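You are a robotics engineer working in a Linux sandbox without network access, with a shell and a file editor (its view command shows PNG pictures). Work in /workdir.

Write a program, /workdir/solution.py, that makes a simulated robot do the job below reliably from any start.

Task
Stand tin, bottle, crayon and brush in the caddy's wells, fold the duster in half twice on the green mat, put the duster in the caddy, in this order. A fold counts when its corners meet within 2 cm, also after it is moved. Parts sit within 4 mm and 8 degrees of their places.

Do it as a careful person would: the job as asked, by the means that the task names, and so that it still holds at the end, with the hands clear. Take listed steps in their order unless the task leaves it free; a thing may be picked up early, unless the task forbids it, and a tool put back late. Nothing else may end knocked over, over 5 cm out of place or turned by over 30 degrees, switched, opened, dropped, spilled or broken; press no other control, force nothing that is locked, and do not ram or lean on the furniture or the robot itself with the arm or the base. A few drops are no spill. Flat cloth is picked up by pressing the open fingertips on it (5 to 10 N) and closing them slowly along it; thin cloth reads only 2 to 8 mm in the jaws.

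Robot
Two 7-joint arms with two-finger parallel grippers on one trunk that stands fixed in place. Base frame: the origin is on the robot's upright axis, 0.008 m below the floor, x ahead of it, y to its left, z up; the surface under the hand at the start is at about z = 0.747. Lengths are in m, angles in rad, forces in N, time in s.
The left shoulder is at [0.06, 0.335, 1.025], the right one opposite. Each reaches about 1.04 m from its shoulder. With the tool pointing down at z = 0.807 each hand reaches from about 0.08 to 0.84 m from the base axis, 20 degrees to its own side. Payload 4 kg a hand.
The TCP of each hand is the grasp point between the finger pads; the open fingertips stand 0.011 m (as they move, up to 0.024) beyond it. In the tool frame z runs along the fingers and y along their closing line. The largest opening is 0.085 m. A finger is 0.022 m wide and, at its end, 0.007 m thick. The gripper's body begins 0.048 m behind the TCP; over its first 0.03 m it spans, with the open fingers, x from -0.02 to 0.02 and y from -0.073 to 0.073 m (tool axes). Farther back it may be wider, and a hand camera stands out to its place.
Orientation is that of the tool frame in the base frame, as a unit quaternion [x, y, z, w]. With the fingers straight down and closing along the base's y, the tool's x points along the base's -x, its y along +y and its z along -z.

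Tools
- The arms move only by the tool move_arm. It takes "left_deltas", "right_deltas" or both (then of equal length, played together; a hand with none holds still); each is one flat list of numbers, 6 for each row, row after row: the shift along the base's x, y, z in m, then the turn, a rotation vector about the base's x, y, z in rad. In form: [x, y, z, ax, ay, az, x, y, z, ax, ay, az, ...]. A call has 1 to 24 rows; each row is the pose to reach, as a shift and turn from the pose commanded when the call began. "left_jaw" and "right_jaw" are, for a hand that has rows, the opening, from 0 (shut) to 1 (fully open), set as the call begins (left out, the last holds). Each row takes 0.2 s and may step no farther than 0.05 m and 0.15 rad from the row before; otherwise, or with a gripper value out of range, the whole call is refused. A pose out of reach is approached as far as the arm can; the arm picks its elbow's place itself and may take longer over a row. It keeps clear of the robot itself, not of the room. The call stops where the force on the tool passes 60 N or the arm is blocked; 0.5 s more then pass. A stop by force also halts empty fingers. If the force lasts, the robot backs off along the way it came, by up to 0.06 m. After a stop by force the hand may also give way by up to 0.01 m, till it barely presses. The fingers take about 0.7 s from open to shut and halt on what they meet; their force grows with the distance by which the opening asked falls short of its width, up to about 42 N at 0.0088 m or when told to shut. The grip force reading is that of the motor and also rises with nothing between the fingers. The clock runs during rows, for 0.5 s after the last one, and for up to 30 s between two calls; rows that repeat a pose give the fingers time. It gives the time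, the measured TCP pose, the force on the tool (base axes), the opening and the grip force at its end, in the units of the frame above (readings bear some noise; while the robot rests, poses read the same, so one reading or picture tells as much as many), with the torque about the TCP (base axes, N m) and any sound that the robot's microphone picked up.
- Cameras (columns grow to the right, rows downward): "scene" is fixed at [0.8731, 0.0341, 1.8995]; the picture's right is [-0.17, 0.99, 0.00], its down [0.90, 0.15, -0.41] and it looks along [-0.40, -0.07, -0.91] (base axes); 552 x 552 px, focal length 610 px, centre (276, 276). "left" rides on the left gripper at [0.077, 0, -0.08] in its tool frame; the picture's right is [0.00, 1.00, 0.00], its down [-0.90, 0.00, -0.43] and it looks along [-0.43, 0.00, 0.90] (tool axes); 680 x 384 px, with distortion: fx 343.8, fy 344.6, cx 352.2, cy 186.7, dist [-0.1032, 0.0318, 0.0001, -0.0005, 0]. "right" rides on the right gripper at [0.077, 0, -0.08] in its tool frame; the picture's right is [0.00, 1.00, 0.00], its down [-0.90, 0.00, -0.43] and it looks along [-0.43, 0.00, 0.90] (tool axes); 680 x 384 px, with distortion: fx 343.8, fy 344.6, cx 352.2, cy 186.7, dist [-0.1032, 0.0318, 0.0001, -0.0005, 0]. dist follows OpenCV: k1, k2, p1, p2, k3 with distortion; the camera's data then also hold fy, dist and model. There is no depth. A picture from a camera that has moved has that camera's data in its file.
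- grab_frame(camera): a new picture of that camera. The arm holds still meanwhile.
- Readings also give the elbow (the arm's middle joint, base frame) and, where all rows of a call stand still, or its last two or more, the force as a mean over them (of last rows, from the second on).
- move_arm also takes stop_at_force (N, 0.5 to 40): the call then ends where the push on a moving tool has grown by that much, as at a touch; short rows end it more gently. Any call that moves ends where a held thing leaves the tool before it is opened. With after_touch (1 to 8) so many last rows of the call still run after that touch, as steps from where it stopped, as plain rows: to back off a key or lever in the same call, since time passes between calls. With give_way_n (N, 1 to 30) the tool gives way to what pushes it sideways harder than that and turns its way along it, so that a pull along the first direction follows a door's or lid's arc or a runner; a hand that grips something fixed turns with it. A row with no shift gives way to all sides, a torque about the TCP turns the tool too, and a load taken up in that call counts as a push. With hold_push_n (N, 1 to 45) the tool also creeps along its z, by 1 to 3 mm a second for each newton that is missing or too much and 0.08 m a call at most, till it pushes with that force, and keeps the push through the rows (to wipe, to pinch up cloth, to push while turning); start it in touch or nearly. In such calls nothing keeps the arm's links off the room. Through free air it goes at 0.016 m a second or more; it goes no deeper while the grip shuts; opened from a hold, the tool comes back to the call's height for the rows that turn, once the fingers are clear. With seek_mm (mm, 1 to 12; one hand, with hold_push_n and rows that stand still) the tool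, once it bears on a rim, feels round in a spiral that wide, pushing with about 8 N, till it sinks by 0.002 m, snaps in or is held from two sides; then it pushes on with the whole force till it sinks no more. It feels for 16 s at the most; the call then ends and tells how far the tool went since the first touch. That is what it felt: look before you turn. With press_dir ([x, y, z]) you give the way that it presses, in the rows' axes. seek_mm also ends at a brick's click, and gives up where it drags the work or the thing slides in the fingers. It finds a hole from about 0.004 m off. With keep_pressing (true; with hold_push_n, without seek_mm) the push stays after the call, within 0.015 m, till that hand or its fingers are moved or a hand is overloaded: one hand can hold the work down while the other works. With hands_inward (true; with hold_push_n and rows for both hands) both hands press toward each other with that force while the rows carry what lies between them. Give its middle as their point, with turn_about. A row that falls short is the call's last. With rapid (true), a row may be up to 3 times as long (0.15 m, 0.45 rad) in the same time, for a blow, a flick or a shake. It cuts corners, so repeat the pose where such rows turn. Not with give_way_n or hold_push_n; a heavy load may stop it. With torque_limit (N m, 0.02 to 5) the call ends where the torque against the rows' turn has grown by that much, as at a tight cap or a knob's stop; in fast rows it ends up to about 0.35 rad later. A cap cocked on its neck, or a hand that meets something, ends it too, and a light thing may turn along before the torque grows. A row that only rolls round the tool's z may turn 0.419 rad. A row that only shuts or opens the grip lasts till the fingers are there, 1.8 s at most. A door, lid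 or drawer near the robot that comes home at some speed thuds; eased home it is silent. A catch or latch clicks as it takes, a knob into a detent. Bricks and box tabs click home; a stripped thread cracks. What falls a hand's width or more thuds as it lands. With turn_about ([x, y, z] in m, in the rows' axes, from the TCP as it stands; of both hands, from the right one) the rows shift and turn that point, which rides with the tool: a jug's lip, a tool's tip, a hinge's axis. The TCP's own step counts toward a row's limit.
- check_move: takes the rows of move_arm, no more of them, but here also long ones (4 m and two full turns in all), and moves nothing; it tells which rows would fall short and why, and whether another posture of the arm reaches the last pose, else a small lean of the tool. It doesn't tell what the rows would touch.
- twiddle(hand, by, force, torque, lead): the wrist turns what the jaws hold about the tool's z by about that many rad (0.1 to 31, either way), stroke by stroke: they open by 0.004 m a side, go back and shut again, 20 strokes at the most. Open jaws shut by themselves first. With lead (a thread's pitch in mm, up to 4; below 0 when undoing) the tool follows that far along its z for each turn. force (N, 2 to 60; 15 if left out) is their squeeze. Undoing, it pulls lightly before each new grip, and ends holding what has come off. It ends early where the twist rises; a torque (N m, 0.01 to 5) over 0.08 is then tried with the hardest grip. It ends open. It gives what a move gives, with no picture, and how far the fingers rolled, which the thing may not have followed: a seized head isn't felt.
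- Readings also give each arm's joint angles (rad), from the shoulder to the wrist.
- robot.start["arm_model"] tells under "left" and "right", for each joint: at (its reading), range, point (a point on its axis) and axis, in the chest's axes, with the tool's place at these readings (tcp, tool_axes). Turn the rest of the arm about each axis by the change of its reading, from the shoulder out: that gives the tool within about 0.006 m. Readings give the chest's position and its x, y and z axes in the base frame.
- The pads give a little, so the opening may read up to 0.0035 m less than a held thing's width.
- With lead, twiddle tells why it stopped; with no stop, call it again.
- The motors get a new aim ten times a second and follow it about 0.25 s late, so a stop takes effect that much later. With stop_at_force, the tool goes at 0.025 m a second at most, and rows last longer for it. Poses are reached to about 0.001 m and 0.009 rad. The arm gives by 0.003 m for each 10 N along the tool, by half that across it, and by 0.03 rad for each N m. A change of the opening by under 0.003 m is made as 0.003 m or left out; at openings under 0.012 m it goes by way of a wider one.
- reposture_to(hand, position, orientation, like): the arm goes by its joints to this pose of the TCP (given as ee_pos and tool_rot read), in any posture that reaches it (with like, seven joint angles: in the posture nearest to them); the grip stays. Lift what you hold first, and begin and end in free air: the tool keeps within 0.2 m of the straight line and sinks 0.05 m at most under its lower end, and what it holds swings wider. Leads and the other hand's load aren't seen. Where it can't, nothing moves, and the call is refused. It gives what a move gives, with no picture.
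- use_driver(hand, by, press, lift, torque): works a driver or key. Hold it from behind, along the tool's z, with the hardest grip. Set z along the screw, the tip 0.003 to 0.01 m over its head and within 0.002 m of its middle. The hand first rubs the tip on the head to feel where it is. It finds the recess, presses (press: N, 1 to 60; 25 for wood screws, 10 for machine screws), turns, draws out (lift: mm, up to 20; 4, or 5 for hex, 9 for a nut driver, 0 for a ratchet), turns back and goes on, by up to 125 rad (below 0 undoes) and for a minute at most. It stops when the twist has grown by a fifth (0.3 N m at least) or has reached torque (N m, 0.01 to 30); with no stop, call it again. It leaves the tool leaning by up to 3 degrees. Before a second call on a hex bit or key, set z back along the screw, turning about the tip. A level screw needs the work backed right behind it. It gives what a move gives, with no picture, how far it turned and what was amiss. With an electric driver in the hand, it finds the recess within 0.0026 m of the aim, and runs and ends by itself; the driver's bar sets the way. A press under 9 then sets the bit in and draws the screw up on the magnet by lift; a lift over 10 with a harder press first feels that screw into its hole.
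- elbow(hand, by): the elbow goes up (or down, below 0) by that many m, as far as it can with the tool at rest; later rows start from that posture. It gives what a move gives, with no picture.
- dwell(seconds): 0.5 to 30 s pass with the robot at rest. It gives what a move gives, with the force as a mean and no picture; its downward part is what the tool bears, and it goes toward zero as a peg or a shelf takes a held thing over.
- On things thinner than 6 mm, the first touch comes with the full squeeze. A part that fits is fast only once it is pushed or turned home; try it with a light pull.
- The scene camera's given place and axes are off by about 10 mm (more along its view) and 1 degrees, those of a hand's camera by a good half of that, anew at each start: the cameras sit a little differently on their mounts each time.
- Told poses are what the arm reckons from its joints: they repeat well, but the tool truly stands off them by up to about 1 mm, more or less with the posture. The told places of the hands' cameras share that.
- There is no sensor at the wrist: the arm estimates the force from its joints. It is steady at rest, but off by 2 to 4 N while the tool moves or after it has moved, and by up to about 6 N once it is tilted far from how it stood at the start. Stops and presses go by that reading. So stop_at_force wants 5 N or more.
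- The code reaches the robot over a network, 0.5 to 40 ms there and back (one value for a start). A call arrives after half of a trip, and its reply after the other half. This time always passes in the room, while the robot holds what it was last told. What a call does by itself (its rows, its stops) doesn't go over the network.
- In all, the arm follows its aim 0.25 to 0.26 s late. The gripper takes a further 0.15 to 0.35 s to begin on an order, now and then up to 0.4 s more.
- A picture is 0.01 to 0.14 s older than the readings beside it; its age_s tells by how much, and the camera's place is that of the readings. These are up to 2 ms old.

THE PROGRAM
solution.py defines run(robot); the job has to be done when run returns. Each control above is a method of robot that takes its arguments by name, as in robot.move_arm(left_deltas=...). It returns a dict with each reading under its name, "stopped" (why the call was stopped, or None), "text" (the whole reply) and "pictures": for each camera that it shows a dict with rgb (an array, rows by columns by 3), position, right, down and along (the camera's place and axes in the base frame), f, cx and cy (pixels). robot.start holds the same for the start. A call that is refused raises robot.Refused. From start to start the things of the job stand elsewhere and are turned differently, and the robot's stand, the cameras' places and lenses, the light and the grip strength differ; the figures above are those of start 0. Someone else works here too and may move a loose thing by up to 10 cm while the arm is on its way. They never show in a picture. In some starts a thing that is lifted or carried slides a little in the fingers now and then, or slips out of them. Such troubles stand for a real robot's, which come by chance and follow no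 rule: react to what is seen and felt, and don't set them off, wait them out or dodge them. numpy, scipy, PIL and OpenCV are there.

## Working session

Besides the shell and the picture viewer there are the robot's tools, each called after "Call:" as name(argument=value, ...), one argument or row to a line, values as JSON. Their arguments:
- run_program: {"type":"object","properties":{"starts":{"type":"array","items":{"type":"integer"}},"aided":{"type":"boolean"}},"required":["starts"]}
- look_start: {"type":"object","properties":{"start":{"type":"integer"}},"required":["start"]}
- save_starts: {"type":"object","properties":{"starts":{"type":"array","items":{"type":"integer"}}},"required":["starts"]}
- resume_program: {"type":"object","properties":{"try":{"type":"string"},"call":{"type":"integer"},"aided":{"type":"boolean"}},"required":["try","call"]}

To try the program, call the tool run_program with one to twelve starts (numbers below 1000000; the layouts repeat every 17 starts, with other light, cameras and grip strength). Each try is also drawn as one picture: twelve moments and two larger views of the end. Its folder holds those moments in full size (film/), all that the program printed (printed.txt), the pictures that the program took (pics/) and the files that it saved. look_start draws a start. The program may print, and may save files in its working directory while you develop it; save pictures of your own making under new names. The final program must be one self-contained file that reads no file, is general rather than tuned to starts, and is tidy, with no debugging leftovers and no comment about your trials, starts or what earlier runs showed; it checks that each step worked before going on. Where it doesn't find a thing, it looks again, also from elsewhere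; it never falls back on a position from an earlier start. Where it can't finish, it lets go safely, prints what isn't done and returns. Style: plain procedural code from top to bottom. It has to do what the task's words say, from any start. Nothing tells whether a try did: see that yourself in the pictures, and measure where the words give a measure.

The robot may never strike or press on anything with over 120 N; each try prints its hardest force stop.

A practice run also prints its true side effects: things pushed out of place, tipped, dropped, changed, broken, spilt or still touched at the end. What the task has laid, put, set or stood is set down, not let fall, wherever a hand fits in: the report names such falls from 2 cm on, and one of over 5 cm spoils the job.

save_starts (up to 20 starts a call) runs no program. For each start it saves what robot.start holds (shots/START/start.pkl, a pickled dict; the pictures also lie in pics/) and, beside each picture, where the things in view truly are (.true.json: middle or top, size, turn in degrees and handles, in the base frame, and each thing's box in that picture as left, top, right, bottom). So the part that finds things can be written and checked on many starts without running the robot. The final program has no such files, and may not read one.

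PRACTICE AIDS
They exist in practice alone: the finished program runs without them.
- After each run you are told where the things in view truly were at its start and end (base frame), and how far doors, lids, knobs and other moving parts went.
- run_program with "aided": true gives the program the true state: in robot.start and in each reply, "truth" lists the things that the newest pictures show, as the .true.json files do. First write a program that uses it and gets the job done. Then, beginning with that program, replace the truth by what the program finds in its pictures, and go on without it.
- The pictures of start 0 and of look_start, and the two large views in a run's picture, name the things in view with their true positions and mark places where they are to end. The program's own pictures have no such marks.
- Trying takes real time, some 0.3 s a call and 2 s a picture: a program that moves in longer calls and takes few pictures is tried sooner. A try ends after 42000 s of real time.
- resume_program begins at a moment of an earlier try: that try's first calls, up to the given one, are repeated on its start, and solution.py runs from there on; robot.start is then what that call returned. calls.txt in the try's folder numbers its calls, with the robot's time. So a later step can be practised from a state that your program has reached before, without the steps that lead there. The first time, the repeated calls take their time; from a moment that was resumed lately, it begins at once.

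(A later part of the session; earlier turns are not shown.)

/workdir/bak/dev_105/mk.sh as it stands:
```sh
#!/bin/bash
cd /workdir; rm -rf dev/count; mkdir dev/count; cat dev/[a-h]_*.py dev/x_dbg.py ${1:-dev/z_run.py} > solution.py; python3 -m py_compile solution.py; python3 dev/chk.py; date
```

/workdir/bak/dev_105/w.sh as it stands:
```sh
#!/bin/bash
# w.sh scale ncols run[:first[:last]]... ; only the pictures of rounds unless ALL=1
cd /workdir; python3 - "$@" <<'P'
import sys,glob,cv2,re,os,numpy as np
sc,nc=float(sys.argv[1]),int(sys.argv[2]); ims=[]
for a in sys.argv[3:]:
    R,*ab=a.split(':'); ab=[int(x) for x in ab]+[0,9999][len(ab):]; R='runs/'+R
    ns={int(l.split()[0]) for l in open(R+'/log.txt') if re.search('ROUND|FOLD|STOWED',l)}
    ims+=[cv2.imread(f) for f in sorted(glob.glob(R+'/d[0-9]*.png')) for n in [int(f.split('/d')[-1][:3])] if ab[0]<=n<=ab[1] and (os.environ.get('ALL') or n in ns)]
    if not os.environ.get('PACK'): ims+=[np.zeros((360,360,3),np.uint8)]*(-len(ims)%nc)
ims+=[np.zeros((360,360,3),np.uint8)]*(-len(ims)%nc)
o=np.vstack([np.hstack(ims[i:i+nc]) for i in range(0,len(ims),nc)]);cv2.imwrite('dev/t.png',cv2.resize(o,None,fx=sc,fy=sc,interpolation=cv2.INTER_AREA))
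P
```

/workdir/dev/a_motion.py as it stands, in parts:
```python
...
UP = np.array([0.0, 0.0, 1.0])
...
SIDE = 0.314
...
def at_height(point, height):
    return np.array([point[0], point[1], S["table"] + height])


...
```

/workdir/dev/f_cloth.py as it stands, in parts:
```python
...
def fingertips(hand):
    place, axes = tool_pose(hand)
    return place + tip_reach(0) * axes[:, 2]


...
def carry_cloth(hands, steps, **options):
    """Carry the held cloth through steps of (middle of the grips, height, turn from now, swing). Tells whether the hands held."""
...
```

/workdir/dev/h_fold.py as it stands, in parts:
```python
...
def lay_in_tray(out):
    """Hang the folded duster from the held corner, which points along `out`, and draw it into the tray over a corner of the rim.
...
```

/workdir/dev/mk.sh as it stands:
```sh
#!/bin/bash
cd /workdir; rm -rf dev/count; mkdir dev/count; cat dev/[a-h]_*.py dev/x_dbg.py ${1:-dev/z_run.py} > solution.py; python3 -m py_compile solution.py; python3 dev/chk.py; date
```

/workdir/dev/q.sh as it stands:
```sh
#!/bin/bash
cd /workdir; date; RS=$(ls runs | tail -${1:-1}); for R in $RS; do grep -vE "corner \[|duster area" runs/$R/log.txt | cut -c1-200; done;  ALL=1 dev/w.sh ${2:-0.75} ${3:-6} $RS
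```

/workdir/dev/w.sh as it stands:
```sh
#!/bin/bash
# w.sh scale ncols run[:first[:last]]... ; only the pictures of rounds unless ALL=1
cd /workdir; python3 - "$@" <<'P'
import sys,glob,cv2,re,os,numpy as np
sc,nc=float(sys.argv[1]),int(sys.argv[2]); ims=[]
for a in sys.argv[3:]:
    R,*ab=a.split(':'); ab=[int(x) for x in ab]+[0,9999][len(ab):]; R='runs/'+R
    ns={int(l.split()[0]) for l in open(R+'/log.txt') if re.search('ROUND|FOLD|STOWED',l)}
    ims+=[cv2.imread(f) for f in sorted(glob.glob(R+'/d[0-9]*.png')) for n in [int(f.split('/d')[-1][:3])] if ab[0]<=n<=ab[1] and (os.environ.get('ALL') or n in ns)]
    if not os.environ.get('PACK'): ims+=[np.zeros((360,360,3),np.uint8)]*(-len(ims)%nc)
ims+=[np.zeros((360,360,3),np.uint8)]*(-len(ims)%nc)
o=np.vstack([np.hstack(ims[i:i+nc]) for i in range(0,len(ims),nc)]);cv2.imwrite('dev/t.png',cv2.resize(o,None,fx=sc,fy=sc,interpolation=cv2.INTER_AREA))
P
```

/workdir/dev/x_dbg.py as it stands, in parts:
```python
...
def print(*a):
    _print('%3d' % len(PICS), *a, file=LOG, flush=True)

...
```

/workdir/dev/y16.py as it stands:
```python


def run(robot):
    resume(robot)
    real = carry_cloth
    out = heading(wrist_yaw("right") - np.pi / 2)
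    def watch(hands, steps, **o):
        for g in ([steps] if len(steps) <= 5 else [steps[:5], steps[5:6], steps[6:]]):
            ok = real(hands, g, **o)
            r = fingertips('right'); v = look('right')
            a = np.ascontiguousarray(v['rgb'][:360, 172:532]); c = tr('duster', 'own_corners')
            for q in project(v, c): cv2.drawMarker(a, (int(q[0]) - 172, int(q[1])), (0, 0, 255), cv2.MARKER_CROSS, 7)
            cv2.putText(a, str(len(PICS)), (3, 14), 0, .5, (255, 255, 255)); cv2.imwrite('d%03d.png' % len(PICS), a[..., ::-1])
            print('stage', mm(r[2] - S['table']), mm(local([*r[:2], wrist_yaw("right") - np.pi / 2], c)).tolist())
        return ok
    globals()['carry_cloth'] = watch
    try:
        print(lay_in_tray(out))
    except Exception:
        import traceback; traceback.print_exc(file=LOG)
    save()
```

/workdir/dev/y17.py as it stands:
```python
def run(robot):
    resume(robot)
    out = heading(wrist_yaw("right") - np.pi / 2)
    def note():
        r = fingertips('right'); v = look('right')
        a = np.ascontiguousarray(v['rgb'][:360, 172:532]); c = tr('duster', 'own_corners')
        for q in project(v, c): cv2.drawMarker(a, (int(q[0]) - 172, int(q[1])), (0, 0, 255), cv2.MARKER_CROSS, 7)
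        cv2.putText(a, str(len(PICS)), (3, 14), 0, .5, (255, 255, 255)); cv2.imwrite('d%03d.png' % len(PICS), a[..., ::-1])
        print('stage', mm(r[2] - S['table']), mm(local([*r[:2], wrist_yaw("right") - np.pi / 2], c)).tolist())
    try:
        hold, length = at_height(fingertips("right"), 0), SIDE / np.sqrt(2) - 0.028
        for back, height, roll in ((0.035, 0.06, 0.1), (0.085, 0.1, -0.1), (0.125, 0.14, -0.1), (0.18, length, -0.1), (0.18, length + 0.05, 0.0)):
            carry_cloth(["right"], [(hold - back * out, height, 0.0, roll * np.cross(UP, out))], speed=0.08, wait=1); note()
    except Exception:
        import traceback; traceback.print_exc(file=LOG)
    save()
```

Call:
resume_program(
  try="113_start159",
  call=439,
  aided=true,
)

```text
start 159: the program ran to its end; ended at 795 s after 17 calls; force stops 0; side effects: none; picture: runs/122_start159/film.png
truly, at the start (base frame, m): caddy middle [0.56, -0.394, 0.757], turned -94.0 degrees; wax tin middle [0.687, -0.182, 0.759], turned 175.0 degrees; oil bottle middle [0.567, -0.223, 0.784], turned -139.0 degrees; filler crayon middle [0.671, -0.087, 0.777], turned -92.0 degrees; buffing brush middle [0.472, -0.118, 0.761], turned -67.0 degrees; duster middle [0.602, 0.101, 0.765], its own corners [[0.708, 0.139, 0.747], [0.63, 0.099, 0.745], [0.484, 0.029, 0.745], [0.631, 0.167, 0.745]], 24% lying open; green mat top [0.725, -0.088, 0.744], turned 87.0 degrees; caddy top [0.527, -0.392, 0.749], turned 86.0 degrees; drawer pull middle [0.436, -0.62, 0.765], turned -93.0 degrees; short divider middle [0.637, -0.599, 0.76], turned -93.0 degrees; long divider middle [0.51, -0.649, 0.76], turned -93.0 degrees; short divider middle [0.635, -0.641, 0.76], turned -93.0 degrees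; drawer pull middle [0.433, -0.68, 0.765], turned -93.0 degrees; drawer side middle [0.633, -0.684, 0.772], turned -93.0 degrees; drawer side middle [0.631, -0.729, 0.772], turned -93.0 degrees
truly, at the end (base frame, m): caddy middle [0.56, -0.394, 0.757], turned -94.0 degrees; wax tin middle [0.679, -0.322, 0.771], turned 159.0 degrees; oil bottle middle [0.675, -0.384, 0.796], turned -111.0 degrees; filler crayon middle [0.672, -0.435, 0.789], turned -168.0 degrees; buffing brush middle [0.668, -0.492, 0.773], turned 176.0 degrees; duster middle [0.517, -0.386, 0.752], its own corners [[0.585, -0.467, 0.75], [0.563, -0.473, 0.757], [0.582, -0.47, 0.751], [0.582, -0.463, 0.751]], 26% lying open; green mat top [0.725, -0.088, 0.744], turned 87.0 degrees; caddy top [0.527, -0.392, 0.749], turned 86.0 degrees; drawer pull middle [0.436, -0.62, 0.765], turned -93.0 degrees; long divider middle [0.51, -0.649, 0.76], turned -93.0 degrees; short divider middle [0.637, -0.599, 0.76], turned -93.0 degrees; short divider middle [0.635, -0.641, 0.76], turned -93.0 degrees; drawer pull middle [0.433, -0.68, 0.765], turned -93.0 degrees; drawer side middle [0.633, -0.684, 0.772], turned -93.0 degrees; drawer side middle [0.631, -0.729, 0.772], turned -93.0 degrees
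```

Call:
resume_program(
  try="113_start157",
  call=300,
  aided=true,
)

```text
start 157: the program ran to its end; ended at 542 s after 17 calls; force stops 0; side effects: none; picture: runs/123_start157/film.png
truly, at the start (base frame, m): caddy middle [0.743, -0.21, 0.754], turned 94.0 degrees; wax tin middle [0.628, -0.019, 0.755], turned -160.0 degrees; oil bottle middle [0.593, 0.092, 0.78], turned 9.0 degrees; filler crayon middle [0.527, -0.165, 0.774], turned 31.0 degrees; buffing brush middle [0.426, 0.028, 0.757], turned 114.0 degrees; duster middle [0.47, 0.297, 0.759], its own corners [[0.595, 0.311, 0.744], [0.495, 0.295, 0.741], [0.363, 0.205, 0.741], [0.486, 0.342, 0.741]], 25% lying open; green mat top [0.686, 0.054, 0.741], turned 102.0 degrees; caddy top [0.776, -0.208, 0.746], turned -86.0 degrees; scrap tray middle [0.374, 0.489, 0.752], turned -78.0 degrees; drawer pull middle [0.538, -0.534, 0.761], turned -78.0 degrees
truly, at the end (base frame, m): caddy middle [0.743, -0.21, 0.754], turned 94.0 degrees; wax tin middle [0.634, -0.296, 0.767], turned 176.0 degrees; oil bottle middle [0.63, -0.234, 0.792], turned 26.0 degrees; filler crayon middle [0.627, -0.183, 0.786], turned 83.0 degrees; buffing brush middle [0.623, -0.127, 0.769], turned -176.0 degrees; duster middle [0.77, -0.23, 0.75], its own corners [[0.826, -0.144, 0.751], [0.844, -0.14, 0.747], [0.842, -0.13, 0.746], [0.762, -0.325, 0.768]], 29% lying open; green mat top [0.686, 0.054, 0.741], turned 102.0 degrees; caddy top [0.776, -0.208, 0.746], turned -86.0 degrees; short divider middle [0.728, -0.463, 0.756], turned -78.0 degrees; short divider middle [0.737, -0.505, 0.756], turned -78.0 degrees; drawer side middle [0.745, -0.547, 0.769], turned -78.0 degrees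; drawer side middle [0.755, -0.591, 0.769], turned -78.0 degrees; long divider middle [0.617, -0.543, 0.756], turned -78.0 degrees
```

```bash
cd /workdir; dev/q.sh 2
```

```text
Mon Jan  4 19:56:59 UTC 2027
  1 stage 297 [[22, 85, 199], [45, 16, 179], [35, 81, 199], [22, 81, 201]]
  2 stage 306 [[21, 87, 203], [52, 31, 189], [31, 85, 204], [21, 80, 204]]
  3 stage 181 [[-3, 97, 82], [47, 71, 73], [4, 94, 78], [4, 88, 79]]
  4 stage 106 [[46, 92, 28], [75, 81, 30], [57, 93, 24], [50, 86, 28]]
  5 stage 19 [[77, 101, 6], [96, 91, 12], [81, 101, 7], [76, 96, 7]]
  5 LAID 0.0027
  7 STOWED [0.163 0.161] area 0.252 gaps [23, 6, 20, 5, 4, 22] z [ 6. 13.  7.  7.] 0.094 off [ 0 14  1] turn -4
  7    own [[6, -4, 6], [-14, 6, 13], [2, -4, 7], [6, 1, 7]]
  7 True
  1 stage 297 [[58, 41, 208], [55, 51, 190], [38, 83, 203], [71, -17, 147]]
  2 stage 314 [[41, 93, 259], [31, 98, 233], [15, 112, 247], [2, -62, 148]]
  3 stage 187 [[-19, 81, 107], [-58, 49, 87], [-71, 38, 93], [-11, -58, 22]]
  4 stage 106 [[41, 69, 23], [39, 85, 19], [17, 81, 6], [87, -62, 1]]
  5 stage 19 [[68, 87, 11], [79, 102, 7], [70, 108, 6], [140, -91, 28]]
  5 LAID 0.0023
  7 STOWED [0.161 0.182] area 0.264 gaps [18, 211, 10, 192, 21, 203] z [11.  7.  6. 28.] 0.111 off [-12  17   1] turn -0
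  7    own [[21, -36, 11], [10, -50, 7], [18, -57, 6], [-50, 143, 28]]
  7 False
```

View /workdir/dev/t.png

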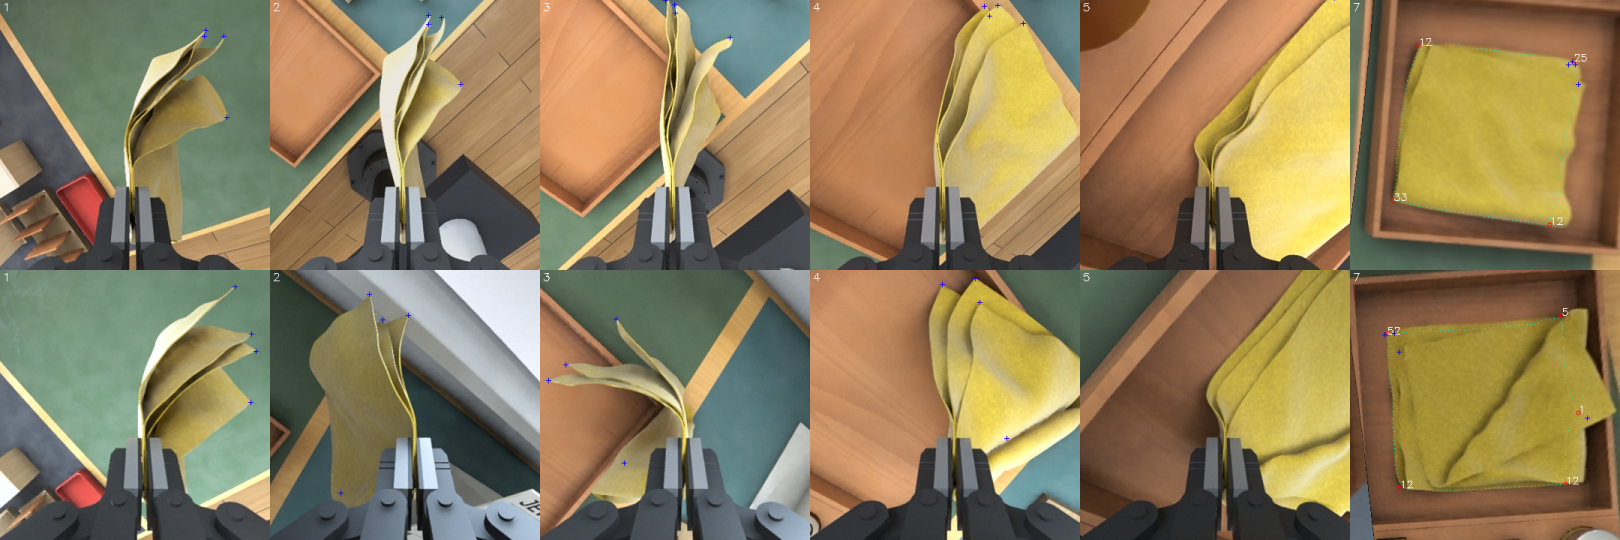

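```bash
cd /workdir; python3 - <<'E'
s=open('dev/y16.py').read()
s=s.replace('''        print(lay_in_tray(out))''','''        hold, length = at_height(fingertips("right"), 0), SIDE / np.sqrt(2) - 0.028
        for part in (((0.01, 0.07, 0.4), (0.09, length, 0.1), (0.07, length + 0.02, 0.0)), ((0.09, length - 0.01, 0.0), (0.13, length - 0.03, 0.0), (0.23, 0.09, -0.3), (0.28, 0.045, -0.5))):
            carry_cloth(["right"], [(hold - back * out, height, 0.0, roll * np.cross(UP, out)) for back, height, roll in part], speed=0.08, wait=2)
        print(lay_in_tray(-out))''')
open('dev/y19.py','w').write(s)
E
dev/mk.sh dev/y19.py
```

```text
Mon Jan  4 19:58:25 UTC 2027
```

Call:
resume_program(
  try="113_start159",
  call=439,
  aided=true,
)

```text
start 159: the program ran to its end; ended at 801 s after 20 calls; force stops 0; side effects: none; picture: runs/124_start159/film.png
truly, at the start (base frame, m): caddy middle [0.56, -0.394, 0.757], turned -94.0 degrees; wax tin middle [0.687, -0.182, 0.759], turned 175.0 degrees; oil bottle middle [0.567, -0.223, 0.784], turned -139.0 degrees; filler crayon middle [0.671, -0.087, 0.777], turned -92.0 degrees; buffing brush middle [0.472, -0.118, 0.761], turned -67.0 degrees; duster middle [0.602, 0.101, 0.765], its own corners [[0.708, 0.139, 0.747], [0.63, 0.099, 0.745], [0.484, 0.029, 0.745], [0.631, 0.167, 0.745]], 24% lying open; green mat top [0.725, -0.088, 0.744], turned 87.0 degrees; caddy top [0.527, -0.392, 0.749], turned 86.0 degrees; drawer pull middle [0.436, -0.62, 0.765], turned -93.0 degrees; short divider middle [0.637, -0.599, 0.76], turned -93.0 degrees; long divider middle [0.51, -0.649, 0.76], turned -93.0 degrees; short divider middle [0.635, -0.641, 0.76], turned -93.0 degrees; drawer pull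 middle [0.433, -0.68, 0.765], turned -93.0 degrees; drawer side middle [0.633, -0.684, 0.772], turned -93.0 degrees; drawer side middle [0.631, -0.729, 0.772], turned -93.0 degrees
truly, at the end (base frame, m): caddy middle [0.56, -0.394, 0.757], turned -94.0 degrees; wax tin middle [0.679, -0.322, 0.771], turned 159.0 degrees; oil bottle middle [0.675, -0.384, 0.796], turned -111.0 degrees; filler crayon middle [0.672, -0.435, 0.789], turned -168.0 degrees; buffing brush middle [0.668, -0.492, 0.773], turned 176.0 degrees; duster middle [0.519, -0.389, 0.753], its own corners [[0.584, -0.308, 0.753], [0.546, -0.358, 0.75], [0.593, -0.313, 0.755], [0.581, -0.313, 0.752]], 26% lying open; green mat top [0.725, -0.088, 0.744], turned 87.0 degrees; caddy top [0.527, -0.392, 0.749], turned 86.0 degrees; drawer pull middle [0.436, -0.62, 0.765], turned -93.0 degrees; long divider middle [0.51, -0.649, 0.76], turned -93.0 degrees; short divider middle [0.637, -0.599, 0.76], turned -93.0 degrees; short divider middle [0.635, -0.641, 0.76], turned -93.0 degrees; drawer pull middle [0.433, -0.68, 0.765], turned -93.0 degrees; drawer side middle [0.633, -0.684, 0.772], turned -93.0 degrees; drawer side middle [0.631, -0.729, 0.772], turned -93.0 degrees
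```

```bash
cd /workdir; dev/q.sh 1 0.6 8
```

```text
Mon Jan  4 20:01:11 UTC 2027
  1 stage 215 [[17, 88, 115], [48, 33, 98], [27, 89, 116], [17, 82, 117]]
  1   !short [0.738 0.264 0.814] 773.0 right [0.6949, 0.2142, 0.8553] F [0.6, 0.7, -2.0] w 0.0027 gf 37.1 q [0.7, 1.4, -0.1, 0.0, 0.2, 1.3, -1.4] ['right hand out of reach, approached as far as the ar
  2 stage 89 [[-2, 111, 13], [39, 97, 8], [14, 108, 8], [6, 100, 8]]
  3 stage 298 [[19, 82, 199], [37, 35, 178], [28, 86, 201], [13, 78, 197]]
  4 stage 305 [[15, 88, 202], [40, 53, 187], [20, 88, 200], [13, 81, 200]]
  5 stage 181 [[14, 78, 71], [41, 33, 60], [26, 78, 72], [15, 72, 71]]
  6 stage 106 [[-76, 81, 25], [-64, 22, 9], [-56, 56, 16], [-75, 77, 28]]
  7 stage 20 [[-99, 91, 9], [-86, 29, 6], [-90, 94, 11], [-97, 84, 8]]
  7 LAID 0.0027
  9 STOWED [0.158 0.163] area 0.249 gaps [62, 12, 65, 5, 10, 57] z [ 9.  6. 11.  8.] 0.091 off [-4 -2  1] turn 8
  9    own [[-6, 16, 9], [7, -46, 6], [4, 19, 11], [-4, 10, 8]]
  9 True
```

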